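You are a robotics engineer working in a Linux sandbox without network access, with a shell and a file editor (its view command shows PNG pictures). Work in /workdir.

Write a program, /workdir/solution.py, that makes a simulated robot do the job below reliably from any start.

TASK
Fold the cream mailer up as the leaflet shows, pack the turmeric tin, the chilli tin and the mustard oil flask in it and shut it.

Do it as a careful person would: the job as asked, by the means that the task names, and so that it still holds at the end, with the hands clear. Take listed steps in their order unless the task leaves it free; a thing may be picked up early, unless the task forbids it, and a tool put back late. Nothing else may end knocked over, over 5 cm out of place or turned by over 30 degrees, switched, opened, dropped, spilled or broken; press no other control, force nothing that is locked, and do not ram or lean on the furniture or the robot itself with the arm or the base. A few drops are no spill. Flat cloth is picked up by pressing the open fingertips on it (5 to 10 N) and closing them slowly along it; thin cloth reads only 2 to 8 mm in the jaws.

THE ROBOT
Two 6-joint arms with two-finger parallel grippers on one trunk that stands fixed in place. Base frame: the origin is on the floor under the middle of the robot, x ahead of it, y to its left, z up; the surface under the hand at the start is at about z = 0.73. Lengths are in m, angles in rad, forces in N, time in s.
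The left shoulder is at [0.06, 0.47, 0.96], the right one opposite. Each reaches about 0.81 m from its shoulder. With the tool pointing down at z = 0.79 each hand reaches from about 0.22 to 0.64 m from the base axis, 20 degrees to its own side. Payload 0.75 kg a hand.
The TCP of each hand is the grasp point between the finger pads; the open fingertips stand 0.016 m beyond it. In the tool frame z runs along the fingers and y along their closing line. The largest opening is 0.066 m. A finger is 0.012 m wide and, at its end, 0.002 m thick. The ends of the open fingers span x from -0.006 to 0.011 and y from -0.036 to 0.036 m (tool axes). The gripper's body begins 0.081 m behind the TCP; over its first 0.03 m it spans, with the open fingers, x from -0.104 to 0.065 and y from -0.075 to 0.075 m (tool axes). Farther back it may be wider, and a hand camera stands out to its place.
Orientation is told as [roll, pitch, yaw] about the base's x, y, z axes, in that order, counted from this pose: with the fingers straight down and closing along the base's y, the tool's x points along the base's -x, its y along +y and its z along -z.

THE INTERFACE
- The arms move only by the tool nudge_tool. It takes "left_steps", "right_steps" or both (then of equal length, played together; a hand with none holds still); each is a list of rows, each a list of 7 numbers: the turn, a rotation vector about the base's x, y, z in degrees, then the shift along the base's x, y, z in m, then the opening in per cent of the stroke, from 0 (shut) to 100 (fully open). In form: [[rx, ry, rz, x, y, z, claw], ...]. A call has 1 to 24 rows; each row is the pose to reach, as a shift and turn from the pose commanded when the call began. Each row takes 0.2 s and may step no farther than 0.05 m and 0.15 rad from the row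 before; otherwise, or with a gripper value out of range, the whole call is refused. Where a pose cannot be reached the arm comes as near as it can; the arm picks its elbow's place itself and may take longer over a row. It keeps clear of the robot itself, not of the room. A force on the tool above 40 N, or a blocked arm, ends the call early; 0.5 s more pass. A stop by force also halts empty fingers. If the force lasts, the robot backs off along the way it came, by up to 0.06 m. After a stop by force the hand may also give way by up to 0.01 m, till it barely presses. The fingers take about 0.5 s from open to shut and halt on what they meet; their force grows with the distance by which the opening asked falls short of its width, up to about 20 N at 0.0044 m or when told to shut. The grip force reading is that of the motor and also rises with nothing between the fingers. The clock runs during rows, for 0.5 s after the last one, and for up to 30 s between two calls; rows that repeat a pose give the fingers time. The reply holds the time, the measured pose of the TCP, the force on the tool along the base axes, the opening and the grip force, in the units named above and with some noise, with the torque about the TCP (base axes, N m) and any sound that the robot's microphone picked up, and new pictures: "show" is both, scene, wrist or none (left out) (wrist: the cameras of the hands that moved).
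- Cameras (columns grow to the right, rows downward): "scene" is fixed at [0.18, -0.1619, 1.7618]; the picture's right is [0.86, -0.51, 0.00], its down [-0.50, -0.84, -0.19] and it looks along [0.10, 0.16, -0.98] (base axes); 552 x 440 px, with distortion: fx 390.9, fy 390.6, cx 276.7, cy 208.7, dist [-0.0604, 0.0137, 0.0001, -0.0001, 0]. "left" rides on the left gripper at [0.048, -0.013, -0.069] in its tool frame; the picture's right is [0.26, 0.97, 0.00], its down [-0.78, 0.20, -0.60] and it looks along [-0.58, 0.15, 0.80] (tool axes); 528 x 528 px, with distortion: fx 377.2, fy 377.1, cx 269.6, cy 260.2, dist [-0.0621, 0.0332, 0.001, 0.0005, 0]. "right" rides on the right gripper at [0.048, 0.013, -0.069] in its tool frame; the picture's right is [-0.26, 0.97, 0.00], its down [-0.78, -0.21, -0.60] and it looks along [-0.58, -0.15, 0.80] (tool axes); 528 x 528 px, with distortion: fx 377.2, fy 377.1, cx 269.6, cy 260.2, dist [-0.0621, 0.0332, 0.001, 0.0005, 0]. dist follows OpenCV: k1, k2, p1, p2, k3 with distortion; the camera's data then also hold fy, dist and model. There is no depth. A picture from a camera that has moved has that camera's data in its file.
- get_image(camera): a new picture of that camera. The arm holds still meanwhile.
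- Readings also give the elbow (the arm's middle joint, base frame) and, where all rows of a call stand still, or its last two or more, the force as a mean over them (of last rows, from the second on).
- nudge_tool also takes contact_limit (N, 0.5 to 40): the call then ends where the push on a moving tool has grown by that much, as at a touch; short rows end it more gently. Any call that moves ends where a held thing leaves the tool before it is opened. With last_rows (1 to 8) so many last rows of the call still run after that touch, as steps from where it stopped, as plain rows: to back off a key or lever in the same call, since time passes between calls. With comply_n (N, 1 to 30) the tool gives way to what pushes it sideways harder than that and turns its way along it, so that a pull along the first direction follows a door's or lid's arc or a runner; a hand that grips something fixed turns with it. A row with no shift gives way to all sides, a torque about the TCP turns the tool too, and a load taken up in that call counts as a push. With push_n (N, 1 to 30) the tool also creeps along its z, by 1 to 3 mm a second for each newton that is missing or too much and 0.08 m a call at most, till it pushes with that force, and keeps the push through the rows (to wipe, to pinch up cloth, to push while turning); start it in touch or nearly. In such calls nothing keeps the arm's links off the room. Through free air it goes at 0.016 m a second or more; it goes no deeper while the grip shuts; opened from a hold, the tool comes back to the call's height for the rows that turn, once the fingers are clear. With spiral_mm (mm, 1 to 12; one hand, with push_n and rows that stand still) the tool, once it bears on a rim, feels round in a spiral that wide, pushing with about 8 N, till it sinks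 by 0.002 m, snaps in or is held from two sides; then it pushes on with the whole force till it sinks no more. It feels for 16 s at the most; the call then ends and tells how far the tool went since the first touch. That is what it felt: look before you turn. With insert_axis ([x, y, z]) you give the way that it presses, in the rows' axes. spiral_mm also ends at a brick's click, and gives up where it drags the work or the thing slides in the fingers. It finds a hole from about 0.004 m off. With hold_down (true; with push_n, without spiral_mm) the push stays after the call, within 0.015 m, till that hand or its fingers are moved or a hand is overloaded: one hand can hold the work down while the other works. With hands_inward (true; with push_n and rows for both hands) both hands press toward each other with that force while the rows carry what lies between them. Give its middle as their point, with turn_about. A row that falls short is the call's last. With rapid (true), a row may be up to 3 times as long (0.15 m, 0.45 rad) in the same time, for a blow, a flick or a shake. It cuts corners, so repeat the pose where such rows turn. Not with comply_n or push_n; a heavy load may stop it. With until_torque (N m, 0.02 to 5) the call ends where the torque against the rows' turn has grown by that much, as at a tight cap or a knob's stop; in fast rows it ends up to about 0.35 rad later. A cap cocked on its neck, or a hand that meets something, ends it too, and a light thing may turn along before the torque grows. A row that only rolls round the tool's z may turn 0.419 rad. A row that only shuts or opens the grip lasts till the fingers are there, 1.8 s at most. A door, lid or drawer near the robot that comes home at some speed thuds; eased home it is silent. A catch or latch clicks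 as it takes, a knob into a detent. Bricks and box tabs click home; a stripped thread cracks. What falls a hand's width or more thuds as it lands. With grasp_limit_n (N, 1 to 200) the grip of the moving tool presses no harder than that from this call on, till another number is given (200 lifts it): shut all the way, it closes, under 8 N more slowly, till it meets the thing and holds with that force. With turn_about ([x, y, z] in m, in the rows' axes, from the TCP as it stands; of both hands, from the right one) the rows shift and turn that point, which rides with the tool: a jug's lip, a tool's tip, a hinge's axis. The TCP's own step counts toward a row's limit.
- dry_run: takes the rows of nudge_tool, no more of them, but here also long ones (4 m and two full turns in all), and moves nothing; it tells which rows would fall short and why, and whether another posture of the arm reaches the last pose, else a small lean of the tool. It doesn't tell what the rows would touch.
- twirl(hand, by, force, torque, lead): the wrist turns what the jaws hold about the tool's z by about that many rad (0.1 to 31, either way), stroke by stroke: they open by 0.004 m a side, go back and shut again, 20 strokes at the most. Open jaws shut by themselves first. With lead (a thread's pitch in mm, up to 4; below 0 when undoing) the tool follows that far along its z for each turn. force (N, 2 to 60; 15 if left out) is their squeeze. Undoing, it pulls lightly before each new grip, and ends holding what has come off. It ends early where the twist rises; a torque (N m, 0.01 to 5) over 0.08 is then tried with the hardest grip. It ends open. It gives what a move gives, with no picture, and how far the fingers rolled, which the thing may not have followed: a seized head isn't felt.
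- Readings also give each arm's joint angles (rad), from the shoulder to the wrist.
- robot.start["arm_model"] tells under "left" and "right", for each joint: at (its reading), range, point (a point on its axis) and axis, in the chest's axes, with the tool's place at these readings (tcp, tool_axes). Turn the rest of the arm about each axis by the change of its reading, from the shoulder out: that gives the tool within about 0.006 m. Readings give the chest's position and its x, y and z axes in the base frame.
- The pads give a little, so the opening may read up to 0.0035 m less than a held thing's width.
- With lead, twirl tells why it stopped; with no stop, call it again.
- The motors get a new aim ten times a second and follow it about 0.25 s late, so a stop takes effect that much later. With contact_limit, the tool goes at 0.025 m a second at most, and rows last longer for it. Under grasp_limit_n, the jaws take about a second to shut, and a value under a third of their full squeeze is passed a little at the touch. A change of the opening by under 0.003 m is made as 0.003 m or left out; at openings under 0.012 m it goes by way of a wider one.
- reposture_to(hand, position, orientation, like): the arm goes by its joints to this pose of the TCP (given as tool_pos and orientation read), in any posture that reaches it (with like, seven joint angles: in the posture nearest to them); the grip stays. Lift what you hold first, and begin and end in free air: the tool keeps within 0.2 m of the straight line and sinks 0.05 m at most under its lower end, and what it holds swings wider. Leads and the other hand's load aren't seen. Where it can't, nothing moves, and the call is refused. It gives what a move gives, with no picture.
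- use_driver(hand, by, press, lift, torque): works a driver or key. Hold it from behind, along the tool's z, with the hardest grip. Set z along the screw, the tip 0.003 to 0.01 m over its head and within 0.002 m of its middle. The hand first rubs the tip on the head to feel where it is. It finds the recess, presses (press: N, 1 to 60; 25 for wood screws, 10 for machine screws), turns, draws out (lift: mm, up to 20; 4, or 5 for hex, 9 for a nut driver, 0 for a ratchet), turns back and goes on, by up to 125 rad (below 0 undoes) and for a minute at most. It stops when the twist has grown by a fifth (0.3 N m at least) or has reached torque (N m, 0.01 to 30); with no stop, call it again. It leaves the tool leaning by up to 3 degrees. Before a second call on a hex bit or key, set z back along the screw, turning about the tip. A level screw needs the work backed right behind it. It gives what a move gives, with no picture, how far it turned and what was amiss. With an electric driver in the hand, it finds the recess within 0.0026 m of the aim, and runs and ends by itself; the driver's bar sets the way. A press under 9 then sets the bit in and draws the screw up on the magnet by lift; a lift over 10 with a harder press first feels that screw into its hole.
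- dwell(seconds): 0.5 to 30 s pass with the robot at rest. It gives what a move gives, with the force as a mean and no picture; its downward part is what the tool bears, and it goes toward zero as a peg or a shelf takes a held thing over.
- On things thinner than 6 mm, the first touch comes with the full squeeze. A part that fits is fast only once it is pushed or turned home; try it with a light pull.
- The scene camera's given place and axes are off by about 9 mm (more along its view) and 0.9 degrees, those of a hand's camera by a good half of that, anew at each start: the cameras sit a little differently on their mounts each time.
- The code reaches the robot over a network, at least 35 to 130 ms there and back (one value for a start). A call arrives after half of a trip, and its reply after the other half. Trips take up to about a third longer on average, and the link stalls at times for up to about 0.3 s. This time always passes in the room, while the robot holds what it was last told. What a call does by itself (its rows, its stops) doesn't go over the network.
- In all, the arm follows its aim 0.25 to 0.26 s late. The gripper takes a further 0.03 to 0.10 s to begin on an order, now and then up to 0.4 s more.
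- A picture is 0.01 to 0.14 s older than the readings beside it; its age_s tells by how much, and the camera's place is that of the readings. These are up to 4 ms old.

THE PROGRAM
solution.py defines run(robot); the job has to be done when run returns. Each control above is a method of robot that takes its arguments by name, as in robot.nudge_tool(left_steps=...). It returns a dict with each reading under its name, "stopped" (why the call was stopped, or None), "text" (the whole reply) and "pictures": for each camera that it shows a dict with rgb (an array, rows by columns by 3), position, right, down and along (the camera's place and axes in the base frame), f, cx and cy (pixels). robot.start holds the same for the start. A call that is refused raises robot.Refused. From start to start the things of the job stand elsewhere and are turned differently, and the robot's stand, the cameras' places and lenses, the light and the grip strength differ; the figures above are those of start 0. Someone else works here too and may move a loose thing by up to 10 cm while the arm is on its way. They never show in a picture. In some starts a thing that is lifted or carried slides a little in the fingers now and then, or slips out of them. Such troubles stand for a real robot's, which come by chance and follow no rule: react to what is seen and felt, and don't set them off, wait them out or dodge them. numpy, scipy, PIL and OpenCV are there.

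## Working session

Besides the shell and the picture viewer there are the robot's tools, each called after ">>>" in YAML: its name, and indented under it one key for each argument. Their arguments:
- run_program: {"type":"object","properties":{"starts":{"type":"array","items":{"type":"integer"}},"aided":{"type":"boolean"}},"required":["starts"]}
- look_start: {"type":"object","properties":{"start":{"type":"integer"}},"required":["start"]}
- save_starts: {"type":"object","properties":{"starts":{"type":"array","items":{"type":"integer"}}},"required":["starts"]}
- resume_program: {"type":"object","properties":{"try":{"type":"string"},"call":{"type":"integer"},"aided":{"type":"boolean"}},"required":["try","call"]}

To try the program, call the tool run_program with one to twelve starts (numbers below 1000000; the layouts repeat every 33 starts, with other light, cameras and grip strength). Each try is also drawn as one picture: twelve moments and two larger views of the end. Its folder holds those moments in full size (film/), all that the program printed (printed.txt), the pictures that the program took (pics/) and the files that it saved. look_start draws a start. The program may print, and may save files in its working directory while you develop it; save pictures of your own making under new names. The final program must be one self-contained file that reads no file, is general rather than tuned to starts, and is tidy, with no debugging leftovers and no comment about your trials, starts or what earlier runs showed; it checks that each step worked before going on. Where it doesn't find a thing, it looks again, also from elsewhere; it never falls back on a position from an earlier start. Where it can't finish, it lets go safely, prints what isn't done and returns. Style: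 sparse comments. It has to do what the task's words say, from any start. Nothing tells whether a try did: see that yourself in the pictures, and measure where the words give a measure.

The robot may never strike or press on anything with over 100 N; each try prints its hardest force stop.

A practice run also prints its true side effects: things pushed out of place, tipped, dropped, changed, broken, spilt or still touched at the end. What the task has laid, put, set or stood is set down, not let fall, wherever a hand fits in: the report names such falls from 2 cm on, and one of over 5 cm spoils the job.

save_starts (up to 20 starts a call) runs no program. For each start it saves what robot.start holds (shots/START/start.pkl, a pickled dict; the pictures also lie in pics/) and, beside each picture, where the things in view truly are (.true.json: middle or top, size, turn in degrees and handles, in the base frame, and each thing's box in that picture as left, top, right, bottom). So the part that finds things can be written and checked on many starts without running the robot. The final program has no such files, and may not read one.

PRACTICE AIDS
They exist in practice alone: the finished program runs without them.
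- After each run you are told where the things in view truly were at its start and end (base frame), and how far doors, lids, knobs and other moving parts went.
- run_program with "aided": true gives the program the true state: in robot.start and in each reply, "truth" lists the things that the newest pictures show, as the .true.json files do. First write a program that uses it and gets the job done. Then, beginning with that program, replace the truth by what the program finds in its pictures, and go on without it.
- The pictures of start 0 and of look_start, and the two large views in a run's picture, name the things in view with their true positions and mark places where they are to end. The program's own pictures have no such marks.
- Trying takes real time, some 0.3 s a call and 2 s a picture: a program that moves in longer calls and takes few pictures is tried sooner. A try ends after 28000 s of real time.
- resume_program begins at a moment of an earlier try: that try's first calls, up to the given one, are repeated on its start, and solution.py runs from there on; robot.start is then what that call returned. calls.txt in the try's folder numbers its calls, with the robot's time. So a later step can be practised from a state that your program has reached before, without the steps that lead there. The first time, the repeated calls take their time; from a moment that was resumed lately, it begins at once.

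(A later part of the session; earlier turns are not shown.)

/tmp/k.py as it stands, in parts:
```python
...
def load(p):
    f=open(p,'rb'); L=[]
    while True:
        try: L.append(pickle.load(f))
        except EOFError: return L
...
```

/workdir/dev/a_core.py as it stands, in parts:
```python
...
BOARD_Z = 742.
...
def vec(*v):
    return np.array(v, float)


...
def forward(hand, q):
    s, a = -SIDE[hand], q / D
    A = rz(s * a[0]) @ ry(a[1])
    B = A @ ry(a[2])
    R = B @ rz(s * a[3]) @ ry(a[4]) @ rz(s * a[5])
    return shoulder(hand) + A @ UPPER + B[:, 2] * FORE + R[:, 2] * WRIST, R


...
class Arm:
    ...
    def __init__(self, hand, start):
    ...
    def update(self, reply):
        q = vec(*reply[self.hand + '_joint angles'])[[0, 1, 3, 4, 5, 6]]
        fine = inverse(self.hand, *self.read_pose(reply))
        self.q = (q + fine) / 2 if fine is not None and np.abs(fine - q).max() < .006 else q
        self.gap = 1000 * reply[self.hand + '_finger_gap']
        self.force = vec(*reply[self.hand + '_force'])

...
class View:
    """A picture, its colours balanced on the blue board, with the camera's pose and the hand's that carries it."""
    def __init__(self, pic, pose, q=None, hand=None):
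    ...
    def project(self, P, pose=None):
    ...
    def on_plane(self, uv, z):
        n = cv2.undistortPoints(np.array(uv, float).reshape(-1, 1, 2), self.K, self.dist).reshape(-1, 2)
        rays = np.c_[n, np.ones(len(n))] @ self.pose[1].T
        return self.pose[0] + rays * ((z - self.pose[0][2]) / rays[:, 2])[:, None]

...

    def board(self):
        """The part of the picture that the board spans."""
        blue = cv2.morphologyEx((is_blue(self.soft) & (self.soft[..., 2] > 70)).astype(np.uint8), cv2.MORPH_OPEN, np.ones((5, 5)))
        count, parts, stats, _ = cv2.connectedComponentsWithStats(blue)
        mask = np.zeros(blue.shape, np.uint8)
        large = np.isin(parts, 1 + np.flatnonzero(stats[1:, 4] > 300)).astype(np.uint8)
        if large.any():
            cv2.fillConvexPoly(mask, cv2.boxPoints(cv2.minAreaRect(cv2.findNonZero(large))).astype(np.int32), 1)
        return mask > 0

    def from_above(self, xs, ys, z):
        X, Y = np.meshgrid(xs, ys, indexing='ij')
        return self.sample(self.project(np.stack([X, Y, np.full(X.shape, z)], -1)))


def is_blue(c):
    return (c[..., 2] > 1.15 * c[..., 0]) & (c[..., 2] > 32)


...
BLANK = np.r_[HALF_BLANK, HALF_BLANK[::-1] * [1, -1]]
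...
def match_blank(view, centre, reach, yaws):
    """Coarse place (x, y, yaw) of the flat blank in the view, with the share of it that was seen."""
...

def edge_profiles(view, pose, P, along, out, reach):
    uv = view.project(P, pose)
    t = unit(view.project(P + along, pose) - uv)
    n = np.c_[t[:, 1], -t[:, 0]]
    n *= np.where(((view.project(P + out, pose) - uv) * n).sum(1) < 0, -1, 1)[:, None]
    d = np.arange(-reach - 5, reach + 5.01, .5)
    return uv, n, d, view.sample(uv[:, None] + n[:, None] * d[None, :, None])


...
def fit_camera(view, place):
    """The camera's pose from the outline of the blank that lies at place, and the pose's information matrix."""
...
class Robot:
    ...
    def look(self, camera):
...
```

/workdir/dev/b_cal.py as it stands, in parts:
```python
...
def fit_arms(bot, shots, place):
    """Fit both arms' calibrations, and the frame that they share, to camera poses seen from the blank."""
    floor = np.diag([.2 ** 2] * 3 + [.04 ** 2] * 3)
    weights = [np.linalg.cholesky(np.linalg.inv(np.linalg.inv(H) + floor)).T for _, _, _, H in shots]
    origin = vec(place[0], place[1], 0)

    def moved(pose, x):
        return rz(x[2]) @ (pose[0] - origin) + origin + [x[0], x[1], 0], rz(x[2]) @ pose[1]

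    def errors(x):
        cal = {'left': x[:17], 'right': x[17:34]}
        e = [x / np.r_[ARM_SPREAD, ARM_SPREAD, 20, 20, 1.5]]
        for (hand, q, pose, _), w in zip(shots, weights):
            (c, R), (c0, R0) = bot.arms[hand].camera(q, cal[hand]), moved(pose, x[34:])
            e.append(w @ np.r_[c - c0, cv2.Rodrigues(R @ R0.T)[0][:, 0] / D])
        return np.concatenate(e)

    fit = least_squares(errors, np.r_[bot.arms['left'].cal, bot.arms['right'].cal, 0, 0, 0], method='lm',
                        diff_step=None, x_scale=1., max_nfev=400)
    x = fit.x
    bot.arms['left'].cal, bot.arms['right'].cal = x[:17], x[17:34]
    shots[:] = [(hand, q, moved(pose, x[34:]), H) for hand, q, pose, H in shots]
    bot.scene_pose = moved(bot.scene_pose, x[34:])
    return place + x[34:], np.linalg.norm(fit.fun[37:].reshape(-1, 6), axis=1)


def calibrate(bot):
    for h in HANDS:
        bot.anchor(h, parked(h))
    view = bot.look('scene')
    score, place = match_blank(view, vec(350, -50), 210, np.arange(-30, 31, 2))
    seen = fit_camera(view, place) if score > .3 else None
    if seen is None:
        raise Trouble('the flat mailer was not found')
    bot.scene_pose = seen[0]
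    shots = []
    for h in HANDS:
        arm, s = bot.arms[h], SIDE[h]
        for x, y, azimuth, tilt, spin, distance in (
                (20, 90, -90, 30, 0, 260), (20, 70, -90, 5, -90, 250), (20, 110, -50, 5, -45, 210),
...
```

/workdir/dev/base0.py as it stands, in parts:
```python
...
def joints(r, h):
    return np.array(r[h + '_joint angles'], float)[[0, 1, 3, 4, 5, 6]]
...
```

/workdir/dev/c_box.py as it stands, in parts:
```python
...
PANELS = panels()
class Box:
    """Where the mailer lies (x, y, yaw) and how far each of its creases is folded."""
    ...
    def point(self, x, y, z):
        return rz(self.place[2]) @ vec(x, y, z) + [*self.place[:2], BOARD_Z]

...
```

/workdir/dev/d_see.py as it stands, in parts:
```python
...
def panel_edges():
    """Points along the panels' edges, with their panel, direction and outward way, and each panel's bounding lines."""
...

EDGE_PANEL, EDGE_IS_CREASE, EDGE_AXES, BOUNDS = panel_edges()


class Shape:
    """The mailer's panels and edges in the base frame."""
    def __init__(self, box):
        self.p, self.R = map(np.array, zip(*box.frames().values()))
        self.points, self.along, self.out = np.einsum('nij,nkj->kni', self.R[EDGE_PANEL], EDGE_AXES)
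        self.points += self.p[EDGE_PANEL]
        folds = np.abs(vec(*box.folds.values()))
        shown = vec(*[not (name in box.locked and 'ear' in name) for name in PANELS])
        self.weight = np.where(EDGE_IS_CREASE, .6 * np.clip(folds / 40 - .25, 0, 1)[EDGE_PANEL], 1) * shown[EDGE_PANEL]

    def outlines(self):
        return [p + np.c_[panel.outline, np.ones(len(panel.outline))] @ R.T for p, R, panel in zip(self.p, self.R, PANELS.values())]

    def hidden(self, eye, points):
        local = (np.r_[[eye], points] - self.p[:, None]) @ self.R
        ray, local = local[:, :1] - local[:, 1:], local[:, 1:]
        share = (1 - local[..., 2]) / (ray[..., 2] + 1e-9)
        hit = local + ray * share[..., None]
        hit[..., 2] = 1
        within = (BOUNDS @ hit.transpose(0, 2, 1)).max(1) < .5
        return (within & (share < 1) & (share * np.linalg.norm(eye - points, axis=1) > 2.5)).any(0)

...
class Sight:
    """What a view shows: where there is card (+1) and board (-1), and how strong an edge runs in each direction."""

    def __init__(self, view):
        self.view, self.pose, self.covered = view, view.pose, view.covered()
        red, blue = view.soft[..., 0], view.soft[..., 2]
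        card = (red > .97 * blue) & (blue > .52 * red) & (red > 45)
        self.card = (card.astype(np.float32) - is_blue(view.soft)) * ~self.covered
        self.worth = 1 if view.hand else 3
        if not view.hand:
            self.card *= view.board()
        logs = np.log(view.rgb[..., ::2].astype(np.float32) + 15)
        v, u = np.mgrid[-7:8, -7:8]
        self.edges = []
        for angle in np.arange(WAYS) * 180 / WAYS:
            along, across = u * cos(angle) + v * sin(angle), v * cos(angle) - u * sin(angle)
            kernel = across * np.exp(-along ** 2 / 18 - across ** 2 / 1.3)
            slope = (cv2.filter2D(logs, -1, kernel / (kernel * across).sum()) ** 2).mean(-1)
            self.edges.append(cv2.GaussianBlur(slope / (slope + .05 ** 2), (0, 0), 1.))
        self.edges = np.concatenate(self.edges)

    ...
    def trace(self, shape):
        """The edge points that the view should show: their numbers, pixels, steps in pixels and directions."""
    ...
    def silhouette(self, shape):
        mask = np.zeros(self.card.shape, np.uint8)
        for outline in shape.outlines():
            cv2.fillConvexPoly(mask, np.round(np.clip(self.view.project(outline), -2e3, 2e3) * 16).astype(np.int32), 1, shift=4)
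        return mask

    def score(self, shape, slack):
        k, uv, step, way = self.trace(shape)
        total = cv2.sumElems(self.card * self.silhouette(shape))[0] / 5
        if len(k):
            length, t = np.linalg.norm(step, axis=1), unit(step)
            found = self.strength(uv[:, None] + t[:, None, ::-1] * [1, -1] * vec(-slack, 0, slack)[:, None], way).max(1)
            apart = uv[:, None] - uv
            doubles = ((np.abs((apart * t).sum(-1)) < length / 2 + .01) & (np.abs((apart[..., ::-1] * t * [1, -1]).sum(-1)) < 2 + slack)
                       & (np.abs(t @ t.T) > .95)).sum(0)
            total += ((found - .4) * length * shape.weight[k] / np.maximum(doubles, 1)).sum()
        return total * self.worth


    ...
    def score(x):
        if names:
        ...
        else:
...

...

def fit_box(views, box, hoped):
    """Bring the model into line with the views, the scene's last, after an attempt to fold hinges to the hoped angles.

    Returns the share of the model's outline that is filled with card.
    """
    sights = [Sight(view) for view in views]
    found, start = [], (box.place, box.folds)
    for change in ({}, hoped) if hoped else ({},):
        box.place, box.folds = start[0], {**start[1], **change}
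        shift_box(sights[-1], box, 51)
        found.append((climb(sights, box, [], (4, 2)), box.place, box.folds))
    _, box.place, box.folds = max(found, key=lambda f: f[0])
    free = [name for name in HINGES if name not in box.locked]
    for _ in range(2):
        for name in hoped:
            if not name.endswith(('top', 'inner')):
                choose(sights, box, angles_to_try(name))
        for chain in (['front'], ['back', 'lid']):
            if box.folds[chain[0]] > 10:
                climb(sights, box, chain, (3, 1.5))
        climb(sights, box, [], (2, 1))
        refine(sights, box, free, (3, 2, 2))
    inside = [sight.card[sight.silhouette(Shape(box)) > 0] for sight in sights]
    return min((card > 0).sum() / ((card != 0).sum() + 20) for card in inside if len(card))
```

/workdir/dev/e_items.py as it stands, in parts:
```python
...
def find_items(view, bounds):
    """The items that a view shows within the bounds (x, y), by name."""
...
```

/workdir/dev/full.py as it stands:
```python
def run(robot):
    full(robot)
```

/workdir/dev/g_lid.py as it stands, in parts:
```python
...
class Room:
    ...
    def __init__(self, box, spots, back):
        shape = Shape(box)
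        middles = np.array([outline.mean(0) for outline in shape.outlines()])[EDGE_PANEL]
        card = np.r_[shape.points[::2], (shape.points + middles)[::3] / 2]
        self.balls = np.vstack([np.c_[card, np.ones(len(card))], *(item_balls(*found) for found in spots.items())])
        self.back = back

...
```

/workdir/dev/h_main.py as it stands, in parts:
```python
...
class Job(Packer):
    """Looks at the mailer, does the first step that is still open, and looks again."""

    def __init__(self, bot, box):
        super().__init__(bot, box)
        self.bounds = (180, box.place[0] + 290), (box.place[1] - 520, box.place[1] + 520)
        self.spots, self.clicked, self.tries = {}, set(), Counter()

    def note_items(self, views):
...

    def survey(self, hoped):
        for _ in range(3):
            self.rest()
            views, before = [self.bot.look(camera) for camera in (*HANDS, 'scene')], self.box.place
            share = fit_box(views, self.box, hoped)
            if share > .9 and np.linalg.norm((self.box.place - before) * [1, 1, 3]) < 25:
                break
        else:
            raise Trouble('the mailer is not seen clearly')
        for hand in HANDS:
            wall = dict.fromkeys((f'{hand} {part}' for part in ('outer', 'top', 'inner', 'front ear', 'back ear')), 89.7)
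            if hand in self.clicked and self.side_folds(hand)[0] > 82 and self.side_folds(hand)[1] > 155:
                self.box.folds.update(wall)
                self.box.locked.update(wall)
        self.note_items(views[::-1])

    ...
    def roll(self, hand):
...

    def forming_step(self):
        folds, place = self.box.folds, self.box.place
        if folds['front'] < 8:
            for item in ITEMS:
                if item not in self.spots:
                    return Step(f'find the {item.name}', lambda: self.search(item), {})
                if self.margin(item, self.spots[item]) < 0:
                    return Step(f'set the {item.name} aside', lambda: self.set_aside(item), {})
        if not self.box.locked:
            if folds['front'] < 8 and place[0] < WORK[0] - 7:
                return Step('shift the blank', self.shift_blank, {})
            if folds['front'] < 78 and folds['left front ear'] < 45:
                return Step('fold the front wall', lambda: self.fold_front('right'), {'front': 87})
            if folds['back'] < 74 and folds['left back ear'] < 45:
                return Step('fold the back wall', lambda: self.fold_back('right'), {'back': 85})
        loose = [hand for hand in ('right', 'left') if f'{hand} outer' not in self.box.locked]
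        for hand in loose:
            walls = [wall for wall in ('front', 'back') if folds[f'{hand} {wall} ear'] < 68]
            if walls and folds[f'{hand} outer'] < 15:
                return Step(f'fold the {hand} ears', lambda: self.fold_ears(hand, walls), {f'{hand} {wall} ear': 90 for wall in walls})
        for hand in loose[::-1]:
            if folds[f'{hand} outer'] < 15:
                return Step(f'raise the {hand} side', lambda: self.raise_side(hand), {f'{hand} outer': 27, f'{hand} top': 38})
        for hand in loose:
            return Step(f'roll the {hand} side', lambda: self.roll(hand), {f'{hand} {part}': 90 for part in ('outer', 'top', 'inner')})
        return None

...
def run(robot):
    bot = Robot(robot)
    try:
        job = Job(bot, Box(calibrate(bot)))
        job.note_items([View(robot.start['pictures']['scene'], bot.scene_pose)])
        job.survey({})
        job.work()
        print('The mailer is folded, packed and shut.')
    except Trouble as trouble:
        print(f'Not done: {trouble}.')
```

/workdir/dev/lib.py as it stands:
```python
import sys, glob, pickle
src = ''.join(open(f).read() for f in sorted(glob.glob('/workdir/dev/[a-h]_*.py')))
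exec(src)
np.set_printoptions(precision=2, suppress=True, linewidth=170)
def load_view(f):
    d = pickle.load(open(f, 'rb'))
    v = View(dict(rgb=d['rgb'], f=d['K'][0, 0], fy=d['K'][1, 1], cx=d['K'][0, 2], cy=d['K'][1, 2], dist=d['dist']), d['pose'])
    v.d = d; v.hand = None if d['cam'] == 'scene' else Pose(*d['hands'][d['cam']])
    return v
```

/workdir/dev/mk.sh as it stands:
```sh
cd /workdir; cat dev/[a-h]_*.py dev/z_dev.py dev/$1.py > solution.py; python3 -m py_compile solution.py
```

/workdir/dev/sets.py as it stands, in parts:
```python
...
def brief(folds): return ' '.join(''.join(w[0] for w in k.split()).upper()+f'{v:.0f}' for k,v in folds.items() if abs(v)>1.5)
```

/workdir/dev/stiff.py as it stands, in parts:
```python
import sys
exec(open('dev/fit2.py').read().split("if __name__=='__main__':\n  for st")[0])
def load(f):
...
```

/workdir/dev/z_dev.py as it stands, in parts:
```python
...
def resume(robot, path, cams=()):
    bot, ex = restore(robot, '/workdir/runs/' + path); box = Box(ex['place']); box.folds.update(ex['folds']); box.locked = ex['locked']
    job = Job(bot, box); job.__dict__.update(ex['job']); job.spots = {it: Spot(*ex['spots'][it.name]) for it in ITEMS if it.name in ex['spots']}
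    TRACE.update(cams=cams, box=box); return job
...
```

```bash
cd /workdir; cat > dev/vt.py <<'E'
# helpers to replay a survey offline (exec after lib.py, sets.py)
import time
def ck(run, n):
    _, ex, _ = pickle.load(open(glob.glob(f'/workdir/runs/{run}*/ck_{n}.pkl')[0], 'rb')); b = Box(ex['place']); b.folds.update(ex['folds']); b.locked = set(ex['locked']); return b
def views(run, n):
    d = glob.glob(f'/workdir/runs/{run}*/views')[0]
    return [load_view(f'{d}/{n - 2 + i:03d}_{c}.pkl') for i, c in enumerate(('left', 'right', 'scene'))]
def overlay(V, box, dots=True):
    ims = []
    for v in V:
        s = Sight(v); sc = 1.5 if v.hand else 3.5
        im = cv2.resize(v.rgb, None, fx=sc, fy=sc, interpolation=cv2.INTER_CUBIC); k, uv, step, way = s.trace(Shape(box))
        for p in uv if dots else (): cv2.circle(im, tuple(np.round(((p + .5) * sc - .5) * 16).astype(int)), 18, (255, 0, 0), -1, cv2.LINE_AA, 4)
        c = (v.project(box.point(20, 0, 40)) * sc).astype(int); x = int(np.clip(c[0] - 260, 0, im.shape[1] - 520)); y = int(np.clip(c[1] - 260, 0, im.shape[0] - 520))
        ims.append(im[y:y + 520, x:x + 520])
    return np.hstack(ims)
def save(*rows): cv2.imwrite('/tmp/a.png', np.vstack(rows)[..., ::-1])
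E
cat > /tmp/w1.py <<'E'
for f in ('lib','sets','vt'): exec(open(f'/workdir/dev/{f}.py').read())
V=views('054_start14',78); b=ck('054_start14',78); r=overlay(V,b); S=[Sight(v) for v in V]
for a in range(30,110,6):
    b.folds['front']=a; print(a,[round(s.score(Shape(b),1.5)) for s in S])
save(r,overlay(V,b,False))
E
python3 /tmp/w1.py
```

```text
30 [15239, 14682, 6713]
36 [15232, 14674, 6726]
42 [15217, 14648, 6717]
48 [15186, 14604, 6790]
54 [15131, 14540, 6768]
60 [15063, 14432, 6820]
66 [14963, 14218, 6681]
72 [14817, 13955, 6679]
78 [14766, 13769, 6682]
84 [14547, 13495, 6720]
90 [14374, 13321, 6826]
96 [13985, 12968, 6659]
102 [13782, 12791, 6564]
108 [13731, 12738, 6558]
```

View /tmp/a.png

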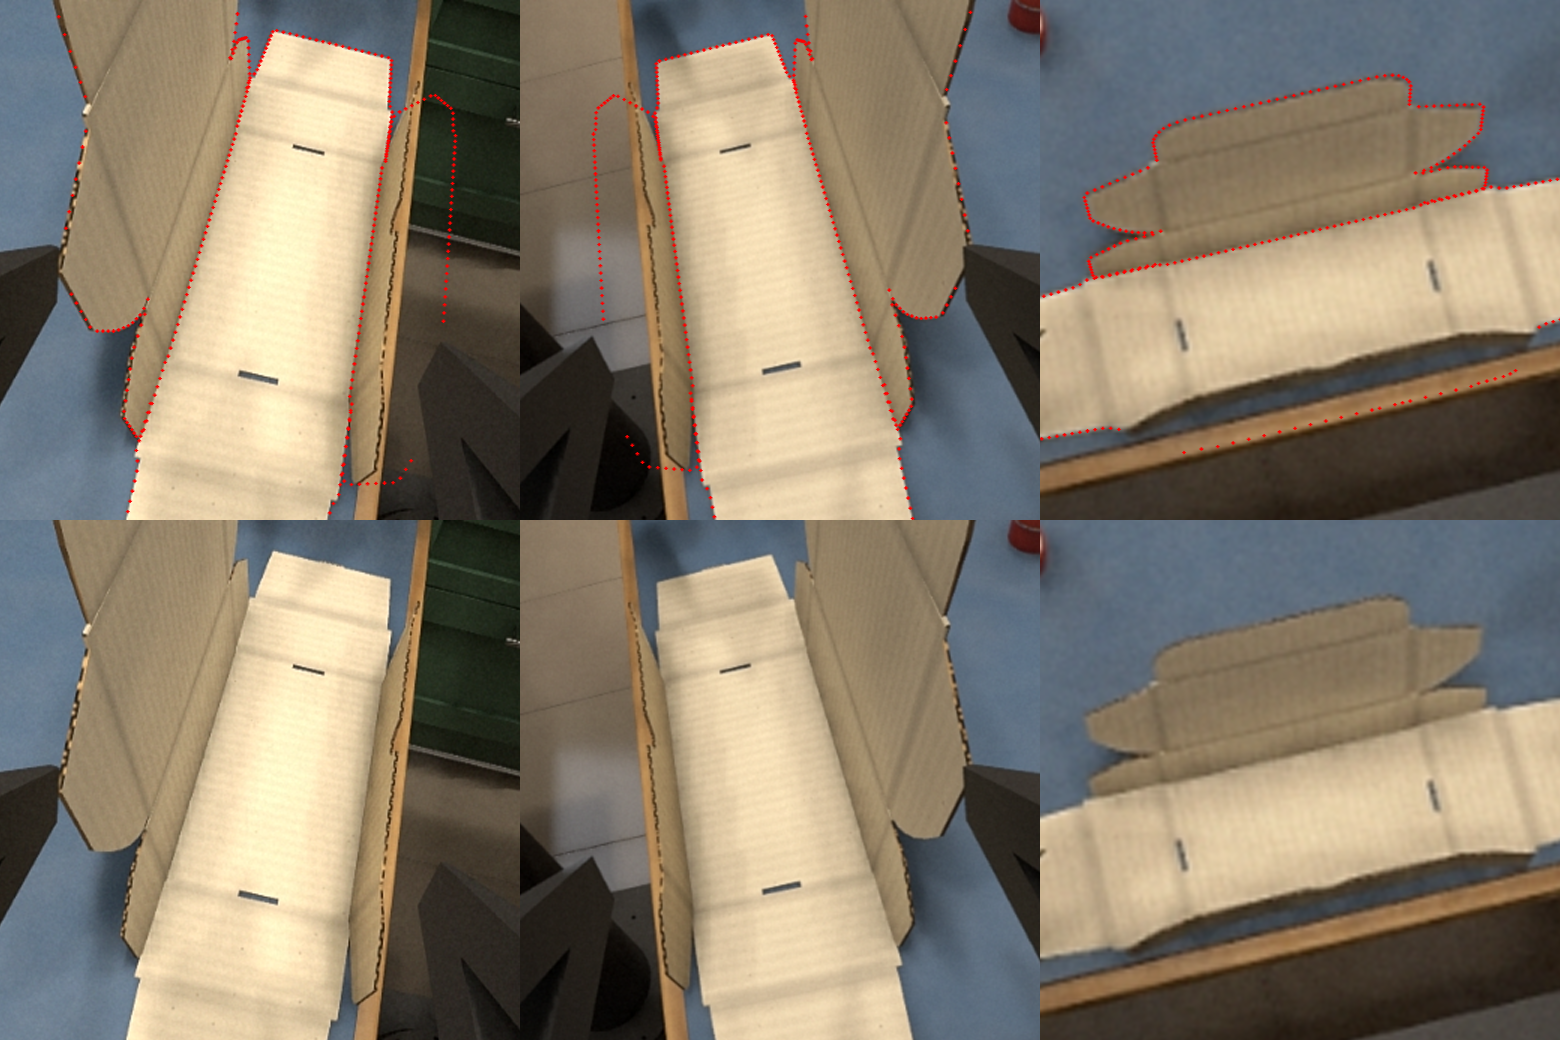

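```bash
cd /workdir; cat > /tmp/w2.py <<'E'
for f in ('lib','sets','vt'): exec(open(f'/workdir/dev/{f}.py').read())
R=[]; f=open('/workdir/runs/054_start14/joints.pkl','rb')
while True:
    try: R.append(pickle.load(f))
    except EOFError: break
calls=[l.split() for l in open('/workdir/runs/054_start14/calls.txt') if l[0].isdigit() and 'get_image' not in l]
print(len(R),len(calls))
for c,r in zip(calls,R):
    if 165<=int(c[0])<=173:
        q,cmd,goal=r['left'][:3]; print(c[0],(q/D).round(1),(cmd/D).round(1),(goal/D).round(1), forward('left',q)[0].round(), forward('left',goal)[0].round())
E
python3 /tmp/w2.py
```

```text
209 209
165 [  65.    52.5   65.2   -6.5   59.5 -117.6] [  65.2   52.5   64.5   -6.3   59.1 -117.6] [  65.    52.7   64.8   -6.3   59.4 -117.5] [310. -20. 758.] [310. -22. 757.]
166 [  65.3   53.8   62.5   -6.2   60.4 -117.3] [  66.    53.4   61.7   -5.5   59.8 -117.3] [  65.3   53.8   62.6   -6.4   60.5 -117.2] [310. -29. 758.] [310. -28. 757.]
167 [  65.9   52.3   57.1   -6.1   67.3 -116.9] [  66.6   50.4   55.6   -5.6   68.  -116.4] [  66.    52.1   56.6   -6.4   68.2 -116.5] [310. -41. 799.] [311. -41. 803.]
168 [  64.8   50.3   65.6   -6.2   60.7 -117.9] [  64.6   49.4   66.9   -6.2   59.7 -118. ] [  64.7   50.1   66.9   -6.3   59.9 -117.8] [311. -21. 776.] [311. -16. 772.]
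169 [  65.    52.7   64.7   -6.2   59.3 -117.4] [  65.2   52.5   64.3   -6.1   59.1 -117.4] [  65.    52.7   64.8   -6.3   59.4 -117.5] [310. -23. 758.] [310. -22. 757.]
170 [  65.3   53.9   62.3   -6.3   60.6 -117. ] [  65.7   53.5   61.9   -5.9   60.2 -117.1] [  65.3   53.8   62.6   -6.4   60.5 -117.2] [310. -29. 758.] [310. -28. 757.]
171 [  69.1   62.3   23.2   -6.6   83.9 -113.2] [  69.    61.1   22.2   -6.5   83.7 -113.3] [  68.7   64.3   23.    -6.6   84.1 -113.4] [ 306. -109.  875.] [ 308. -105.  854.]
172 [  67.9   64.8   31.4   -6.5   80.3 -114.4] [  67.6   64.4   30.9   -6.5   80.7 -114.6] [  67.8   65.1   30.9   -6.5   80.9 -114.5] [309. -84. 804.] [310. -83. 803.]
173 [  67.6   64.7   32.4   -6.4   79.9 -114.6] [  67.6   61.1   32.9   -6.5   79.6 -114.7] [  67.7   64.2   32.8   -6.5   79.8 -114.6] [311. -81. 799.] [310. -81. 802.]
```

```bash
cd /workdir; nproc; cat > /tmp/w3.py <<'E'
for f in ('lib','sets','vt'): exec(open(f'/workdir/dev/{f}.py').read())
import cProfile,pstats
print(cv2.getNumThreads())
V=views('052_start0',165); b=ck('052_start0',148)
def f():
    t=time.time(); c=time.process_time()
    fit_box(V,b,{f'right {p}':90 for p in ('outer','top','inner')}); print(time.time()-t,time.process_time()-c, brief(b.folds))
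    t=time.time(); [find_items(v,((180,640),(-540,500))) for v in V]; print('items',time.time()-t)
cProfile.run('f()','/tmp/prof'); pstats.Stats('/tmp/prof').sort_stats('cumtime').print_stats(22)
E
python3 /tmp/w3.py | cut -c1-150; ls -la --time-style=full-iso runs/054_start3/ck_* runs/054_start14/ck_* runs/052_start0/ck_* | awk '{print $7,$9}' | sort | head -70 | cut -c1-8,19- | paste - - -
```

```text
2
2
32.479527711868286 63.12978166 F87 B88 LFE91 LBE94 LW2 LO29 LT23 LI13 RFE91 RBE93 RW2 RO89 RT93 RI84
items 0.4056684970855713
Fri Dec 25 15:54:56 2026    /tmp/prof

         2500581 function calls (2500559 primitive calls) in 32.886 seconds

   Ordered by: cumulative time
   List reduced from 241 to 22 due to restriction <22>

   ncalls  tottime  percall  cumtime  percall filename:lineno(function)
        1    0.000    0.000   32.886   32.886 {built-in method builtins.exec}
        1    0.000    0.000   32.885   32.885 <string>:1(<module>)
        1    0.001    0.001   32.885   32.885 /tmp/w3.py:5(f)
        1    0.003    0.003   32.479   32.479 <string>:873(fit_box)
      610    0.007    0.000   31.054    0.051 <string>:780(support)
      610    0.010    0.000   30.668    0.050 {built-in method builtins.sum}
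     2440    0.392    0.000   30.658    0.013 <string>:782(<genexpr>)
     1830   13.027    0.007   30.266    0.017 <string>:750(score)
        2    0.000    0.000   23.347   11.673 <string>:811(choose)
       14    0.008    0.001   20.629    1.474 <string>:785(climb)
      410    0.007    0.000   20.618    0.050 <string>:792(score)
    24611   12.604    0.001   12.604    0.001 {method 'reduce' of 'numpy.ufunc' objects}
    11580    0.027    0.000   11.985    0.001 {method 'sum' of 'numpy.ndarray' objects}
        2    0.001    0.000   10.450    5.225 {built-in method builtins.sorted}
      200    0.002    0.000   10.450    0.052 <string>:813(score)
     1903    0.143    0.000    2.790    0.001 <string>:744(silhouette)
     1848    0.215    0.000    2.177    0.001 <string>:733(trace)
    36580    1.460    0.000    2.039    0.000 <string>:234(project)
     1848    0.910    0.000    1.153    0.001 <string>:693(hidden)
        3    0.046    0.015    1.038    0.346 <string>:712(__init__)
     1903    0.170    0.000    0.845    0.000 <string>:690(outlines)


14:33:18 runs/052_start0/ck_37.pkl	14:33:39 runs/052_start0/ck_44.pkl	14:34:47 runs/052_start0/ck_59.pkl
14:36:44 runs/052_start0/ck_78.pkl	14:38:18 runs/052_start0/ck_93.pkl	14:39:43 runs/052_start0/ck_108.pkl
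14:41:40 runs/052_start0/ck_128.pkl	14:44:01 runs/052_start0/ck_148.pkl	14:45:55 runs/052_start0/ck_165.pkl
14:47:48 runs/052_start0/ck_182.pkl	14:49:02 runs/052_start0/ck_199.pkl	14:50:09 runs/052_start0/ck_217.pkl
14:51:22 runs/052_start0/ck_237.pkl	14:52:10 runs/052_start0/ck_248.pkl	14:53:01 runs/052_start0/ck_261.pkl
14:53:55 runs/052_start0/ck_274.pkl	14:54:53 runs/052_start0/ck_287.pkl	14:55:47 runs/052_start0/ck_304.pkl
15:20:10 runs/054_start14/ck_37.pkl	15:20:12 runs/054_start3/ck_37.pkl	15:20:30 runs/054_start14/ck_44.pkl
15:21:13 runs/054_start3/ck_55.pkl	15:21:43 runs/054_start3/ck_63.pkl	15:21:47 runs/054_start14/ck_59.pkl
15:23:08 runs/054_start3/ck_78.pkl	15:24:08 runs/054_start14/ck_78.pkl	15:25:28 runs/054_start3/ck_96.pkl
15:26:10 runs/054_start14/ck_96.pkl	15:27:01 runs/054_start14/ck_109.pkl	15:27:05 runs/054_start3/ck_111.pkl
15:27:44 runs/054_start14/ck_118.pkl	15:28:36 runs/054_start3/ck_126.pkl	15:29:21 runs/054_start14/ck_130.pkl
15:30:44 runs/054_start3/ck_146.pkl	15:31:08 runs/054_start14/ck_145.pkl	15:33:16 runs/054_start14/ck_161.pkl
15:33:21 runs/054_start3/ck_166.pkl	15:35:17 runs/054_start14/ck_181.pkl	15:35:47 runs/054_start3/ck_184.pkl
15:37:19 runs/054_start14/ck_197.pkl	15:37:54 runs/054_start3/ck_200.pkl	15:38:49 runs/054_start3/ck_209.pkl
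15:39:42 runs/054_start14/ck_217.pkl	15:39:59 runs/054_start3/ck_226.pkl	15:40:47 runs/054_start14/ck_223.pkl
15:41:11 runs/054_start3/ck_244.pkl	15:42:56 runs/054_start3/ck_264.pkl	15:43:16 runs/054_start14/ck_239.pkl
15:44:16 runs/054_start3/ck_275.pkl	15:44:22 runs/054_start14/ck_245.pkl	15:45:35 runs/054_start3/ck_289.pkl
15:46:24 runs/054_start14/ck_261.pkl	15:46:55 runs/054_start3/ck_302.pkl	15:47:27 runs/054_start14/ck_267.pkl
15:48:13 runs/054_start3/ck_319.pkl	15:48:28 runs/054_start14/ck_273.pkl	15:49:27 runs/054_start14/ck_279.pkl
15:51:10 runs/054_start14/ck_295.pkl		
```

```bash
cd /workdir; python3 - <<'E'
s=open('dev/a_core.py').read()
old=s[s.index("    def board(self):"):s.index("    def from_above")]
new='''    def mask(self, corners):
        """The part of the picture that shows a patch of the board's plane."""
        grid = np.mgrid[1.5:self.size[1]:4, 1.5:self.size[0]:4]
        points = self.on_plane(grid[::-1].reshape(2, -1).T, BOARD_Z)[:, None, :2] - corners
        edges = np.roll(corners, -1, 0) - corners
        sides = points[..., 0] * edges[:, 1] - points[..., 1] * edges[:, 0]
        within = ((sides > 0).all(1) | (sides < 0).all(1)).reshape(grid.shape[1:])
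        return cv2.resize(within.astype(np.float32), self.rgb.shape[1::-1])

'''
s=s.replace(old,new)
s=s.replace('''def edge_profiles(''','''def find_board(view, place):
    """The corners of the blue board on which the blank lies."""
    xs, ys = place[0] + np.arange(-250, 450, 2.), place[1] + np.arange(-550, 550, 2.)
    top = view.from_above(xs, ys, BOARD_Z)
    blue = cv2.morphologyEx((is_blue(top) & (top[..., 2] > 70)).astype(np.uint8), cv2.MORPH_OPEN, np.ones((7, 7)))
    _, parts, stats, _ = cv2.connectedComponentsWithStats(blue)
    large = np.isin(parts, 1 + np.flatnonzero(stats[1:, 4] > 600)).astype(np.uint8)
    return cv2.boxPoints(cv2.minAreaRect(cv2.findNonZero(large)))[:, ::-1] * 2 + [xs[0], ys[0]]


def edge_profiles(''')
open('dev/a_core.py','w').write(s)
s=open('dev/d_see.py').read()
s=s.replace('''    def __init__(self, view):
        self.view, self.pose''','''    def __init__(self, view, board):
        self.view, self.pose''')
s=s.replace('''* ~self.covered
        self.worth = 1 if view.hand else 3
        if not view.hand:
            self.card *= view.board()
''','''* ~self.covered * view.mask(board)
        self.worth = 1 if view.hand else 3
''')
old=s[s.index("            apart = uv[:, None] - uv"):s.index("            total += ((found")]
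new='''            (u, v), (tu, tv) = uv.T.astype(np.float32), t.T.astype(np.float32)
            i, j = np.nonzero((np.abs(u[:, None] - u) < 14) & (np.abs(v[:, None] - v) < 14))
            du, dv = u[i] - u[j], v[i] - v[j]
            same = ((np.abs(du * tu[j] + dv * tv[j]) < length[j] / 2 + .01) & (np.abs(dv * tu[j] - du * tv[j]) < 2 + slack)
                    & (np.abs(tu[i] * tu[j] + tv[i] * tv[j]) > .95))
            doubles = np.bincount(j, same, len(k))
'''
s=s.replace(old,new)
s=s.replace("def fit_box(views, box, hoped):","def fit_box(views, board, box, hoped):").replace("[Sight(view) for view in views]","[Sight(view, board) for view in views]")
s=s.replace("((card != 0).sum() + 20)","((card != 0).sum() + 20)")
open('dev/d_see.py','w').write(s)
s=open('dev/vt.py').read()
s=s.replace("Sight(v)","Sight(v, BD)")
s+='''def board_of(run):
    d = glob.glob(f'/workdir/runs/{run}*')[0]; st = pickle.load(open(d + '/ck_37.pkl', 'rb'))
    v = load_view(d + '/views/003_scene.pkl'); v.pose = st[0]['scene_pose']; return find_board(v, st[1]['place'])
'''
open('dev/vt.py','w').write(s)
E
cat > /tmp/w3.py <<'E'
for f in ('lib','sets','vt'): exec(open(f'/workdir/dev/{f}.py').read())
import cProfile,pstats
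for r in ('054_start14','054_start3','052_start0'): BD=board_of(r); print((BD-ck(r,37).place[:2]).round().tolist())
V=views('052_start0',165); b=ck('052_start0',148)
def f():
    t=time.time(); c=time.process_time()
    fit_box(V,BD,b,{f'right {p}':90 for p in ('outer','top','inner')}); print(time.time()-t,time.process_time()-c, brief(b.folds))
cProfile.run('f()','/tmp/prof'); pstats.Stats('/tmp/prof').sort_stats('tottime').print_stats(10)
E
python3 /tmp/w3.py | cut -c1-150
```

```text
[[-122.0, -386.0], [-122.0, 386.0], [250.0, 386.0], [250.0, -386.0]]
[[246.0, -389.0], [-127.0, -383.0], [-116.0, 389.0], [257.0, 384.0]]
[[-120.0, -387.0], [-124.0, 384.0], [249.0, 386.0], [253.0, -386.0]]
8.653589010238647 8.786027386999999 F87 B88 LFE91 LBE94 LW2 LO29 LT23 LI13 RFE91 RBE93 RW2 RO89 RT93 RI84
Fri Dec 25 15:55:42 2026    /tmp/prof

         2498696 function calls (2498674 primitive calls) in 8.654 seconds

   Ordered by: internal time
   List reduced from 184 to 10 due to restriction <10>

   ncalls  tottime  percall  cumtime  percall filename:lineno(function)
     1830    1.427    0.001    6.906    0.004 <string>:757(score)
    36575    1.357    0.000    1.850    0.000 <string>:234(project)
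     3678    0.818    0.000    0.818    0.000 {method 'nonzero' of 'numpy.ndarray' objects}
       36    0.778    0.022    0.778    0.022 {filter2D}
     1848    0.708    0.000    0.870    0.000 <string>:702(hidden)
    19055    0.421    0.000    0.421    0.000 {method 'reduce' of 'numpy.ufunc' objects}
     1848    0.169    0.000    1.592    0.001 <string>:740(trace)
     1903    0.148    0.000    0.804    0.000 <string>:699(outlines)
```

```bash
cd /workdir; python3 - <<'E'
s=open('dev/d_see.py').read()
old=s[s.index("    def outlines(self):"):s.index("    def hidden")]
s=s.replace(old,'')
s=s.replace('''EDGE_PANEL, EDGE_IS_CREASE, EDGE_AXES, BOUNDS = panel_edges()
''','''EDGE_PANEL, EDGE_IS_CREASE, EDGE_AXES, BOUNDS = panel_edges()
CORNERS = np.array([[(*panel.outline[min(i, len(panel.outline) - 1)], 1) for i in range(10)] for panel in PANELS.values()])
''')
s=s.replace('''        self.points += self.p[EDGE_PANEL]
''','''        self.points += self.p[EDGE_PANEL]
        self.corners = self.p[:, None] + CORNERS @ self.R.transpose(0, 2, 1)
''')
s=s.replace('''        for outline in shape.outlines():
            cv2.fillConvexPoly(mask, np.round(np.clip(self.view.project(outline), -2e3, 2e3) * 16).astype(np.int32), 1, shift=4)
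''','''        for outline in np.round(np.clip(self.view.project(shape.corners), -2e3, 2e3) * 16).astype(np.int32):
            cv2.fillConvexPoly(mask, outline, 1, shift=4)
''')
s=s.replace("cv2.sumElems(self.card * self.silhouette(shape))[0] / 5","cv2.sumElems(cv2.copyTo(self.card, self.silhouette(shape)))[0] / 5")
s=s.replace("< 14) & (np.abs(v[:, None] - v) < 14))","< 9) & (np.abs(v[:, None] - v) < 9))")
open('dev/d_see.py','w').write(s)
s=open('dev/g_lid.py').read()
s=s.replace("middles = np.array([outline.mean(0) for outline in shape.outlines()])[EDGE_PANEL]","middles = (shape.corners.min(1) + shape.corners.max(1))[EDGE_PANEL] / 2")
open('dev/g_lid.py','w').write(s)
s=open('dev/h_main.py').read()
s=s.replace("def __init__(self, bot, box):\n        super().__init__(bot, box)","def __init__(self, bot, box, board):\n        super().__init__(bot, box)\n        self.board = board")
s=s.replace("fit_box(views, self.box, hoped)","fit_box(views, self.board, self.box, hoped)")
s=s.replace('''        job = Job(bot, Box(calibrate(bot)))
        job.note_items([View(robot.start['pictures']['scene'], bot.scene_pose)])
''','''        place, view = calibrate(bot)
        job = Job(bot, Box(place), find_board(view, place))
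        job.note_items([view])
''')
open('dev/h_main.py','w').write(s)
s=open('dev/b_cal.py').read()
s=s.replace("""    view = bot.look('scene')
    score, place = match_blank(view, vec(350, -50), 210, np.arange(-30, 31, 2))
    seen = fit_camera(view, place) if""","""    scene = bot.look('scene')
    score, place = match_blank(scene, vec(350, -50), 210, np.arange(-30, 31, 2))
    seen = fit_camera(scene, place) if""")
s=s.replace("    return place\n","    scene.pose = bot.scene_pose\n    return place, scene\n") if s.endswith("    return place\n") else s
open('dev/b_cal.py','w').write(s)
s=open('dev/z_dev.py').read()
s=s.replace("job = Job(bot, box); job","job = Job(bot, box, ex['job'].get('board', BLANK[:4])); job")
open('dev/z_dev.py','w').write(s)
E
tail -8 dev/b_cal.py
cat > dev/reg.py <<'E'
# replay the surveys of full runs: python3 dev/reg.py RUN...
for f in ('lib','sets','vt'): exec(open(f'/workdir/dev/{f}.py').read())
def hoped_of(name):
    h = 'left' if 'left' in name else 'right'
    for key, v in {'front wall': {'front': 87}, 'back wall': {'back': 85}, 'ears': {f'{h} front ear': 90, f'{h} back ear': 90}, 'raise': {f'{h} outer': 27, f'{h} top': 38},
                   'roll': {f'{h} {p}': 90 for p in ('outer', 'top', 'inner')}, 'tuck': {'tuck': 76}, 'wing': {f'{h} wing': 93}, 'shut': {'lid': 90}}.items():
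        if key in name: return v
    return {}
def surveys(run):
    last, step = None, ''
    for l in open(glob.glob(f'/workdir/runs/{run}*/printed.txt')[0]):
        if l.startswith('STEP'): step = l[5:].strip()
        if l.startswith('SEEN'):
            n = int(l[5:l.index(']')])
            if last: yield last, n, step
            last = n
if __name__ == '__main__':
  for run in sys.argv[1:]:
    BD = board_of(run)
    for last, n, step in surveys(run):
        if not glob.glob(f'/workdir/runs/{run}*/ck_{n}.pkl'): continue
        V = views(run, n); b = ck(run, last); old = ck(run, n); t = time.time()
        if np.linalg.norm(old.place - b.place) > 20: b.place = old.place + [4, -4, 1]
        share = fit_box(V, BD, b, hoped_of(step)); T = {}
        for v in V: T.update({LONG[k]: x['now'] for k, x in v.d['truth'].items() if k in LONG and 'now' in x})
        tot = lambda f, k: f.get(k, np.nan) + (f.get(k[:-3] + 'inner', np.nan) if k.endswith('top') else 0)
        print(run[:3], n, step[:18], f'{time.time() - t:.1f}s {share:.2f}', (b.place - old.place).round(1), 'TRUTH', brief({k: tot(b.folds, k) - tot(T, k) for k in T if not k.endswith('inner') and abs(tot(b.folds, k) - tot(T, k)) > 3}),
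              'OLD', brief({k: tot(b.folds, k) - tot(old.folds, k) for k in b.folds if not k.endswith('inner') and abs(tot(b.folds, k) - tot(old.folds, k)) > 3}))
E
(python3 dev/reg.py 054_start14 > /tmp/o1.txt 2>&1 &); python3 dev/reg.py 054_start3 ; sleep 5; cat /tmp/o1.txt
```

```text
            seen = locate_camera(view, place, 45)
            if seen is not None:
                shots.append((h, view.q, *seen))
        bot.move(speed=140, **{h: parked(h)})
    place, misfit = fit_arms(bot, shots, place)
    print('calibration', place, misfit.round(1))
    scene.pose = bot.scene_pose
    return place, scene
054 55 set the chilli tin 1.3s 1.00 [ 0.  0. -0.] TRUTH  OLD 
054 63 shift the blank 1.4s 1.00 [0. 0. 0.] TRUTH  OLD 
054 78 fold the front wal 2.2s 1.00 [ 0.  0. -0.] TRUTH RFE7 LFE6 OLD 
054 96 fold the back wall 3.5s 1.00 [0. 0. 0.] TRUTH RFE7 LFE6 OLD 
054 111 fold the right ear 2.9s 1.00 [-0.  0.  0.] TRUTH LFE7 OLD 
054 126 fold the left ears 3.3s 1.00 [ 0. -0. -0.] TRUTH  OLD 
054 146 raise the left sid 5.7s 1.00 [ 0. -0. -0.] TRUTH LT-5 LO3 OLD 
054 166 raise the right si 6.3s 1.00 [-0.  0.  0.] TRUTH  OLD 
054 184 roll the right sid 6.0s 1.00 [0.  0.1 0. ] TRUTH  OLD RBE4
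054 200 roll the left side 4.7s 0.99 [-0.  0.  0.] TRUTH LO-5 OLD LBE6 LO-5 LT-3
054 209 move the tray 1.6s 1.00 [ 0.2  0.2 -0. ] TRUTH  OLD 
054 226 pack the turmeric  1.6s 0.99 [ 0. -0. -0.] TRUTH  OLD 
054 244 pack the chilli ti 1.5s 0.99 [ 0.  -0.1 -0. ] TRUTH  OLD 
054 264 pack the mustard o 1.6s 0.99 [-0. -0. -0.] TRUTH  OLD 
054 275 fold the tuck flap 2.2s 0.99 [-0.4  0.1 -0. ] TRUTH  OLD 
054 289 fold the right win 2.4s 1.00 [ 0.  0. -0.] TRUTH  OLD 
054 302 fold the left wing 2.2s 1.00 [0. 0. 0.] TRUTH  OLD 
054 319 shut the lid 2.2s 0.92 [0. 0. 0.] TRUTH T-15 OLD 
```

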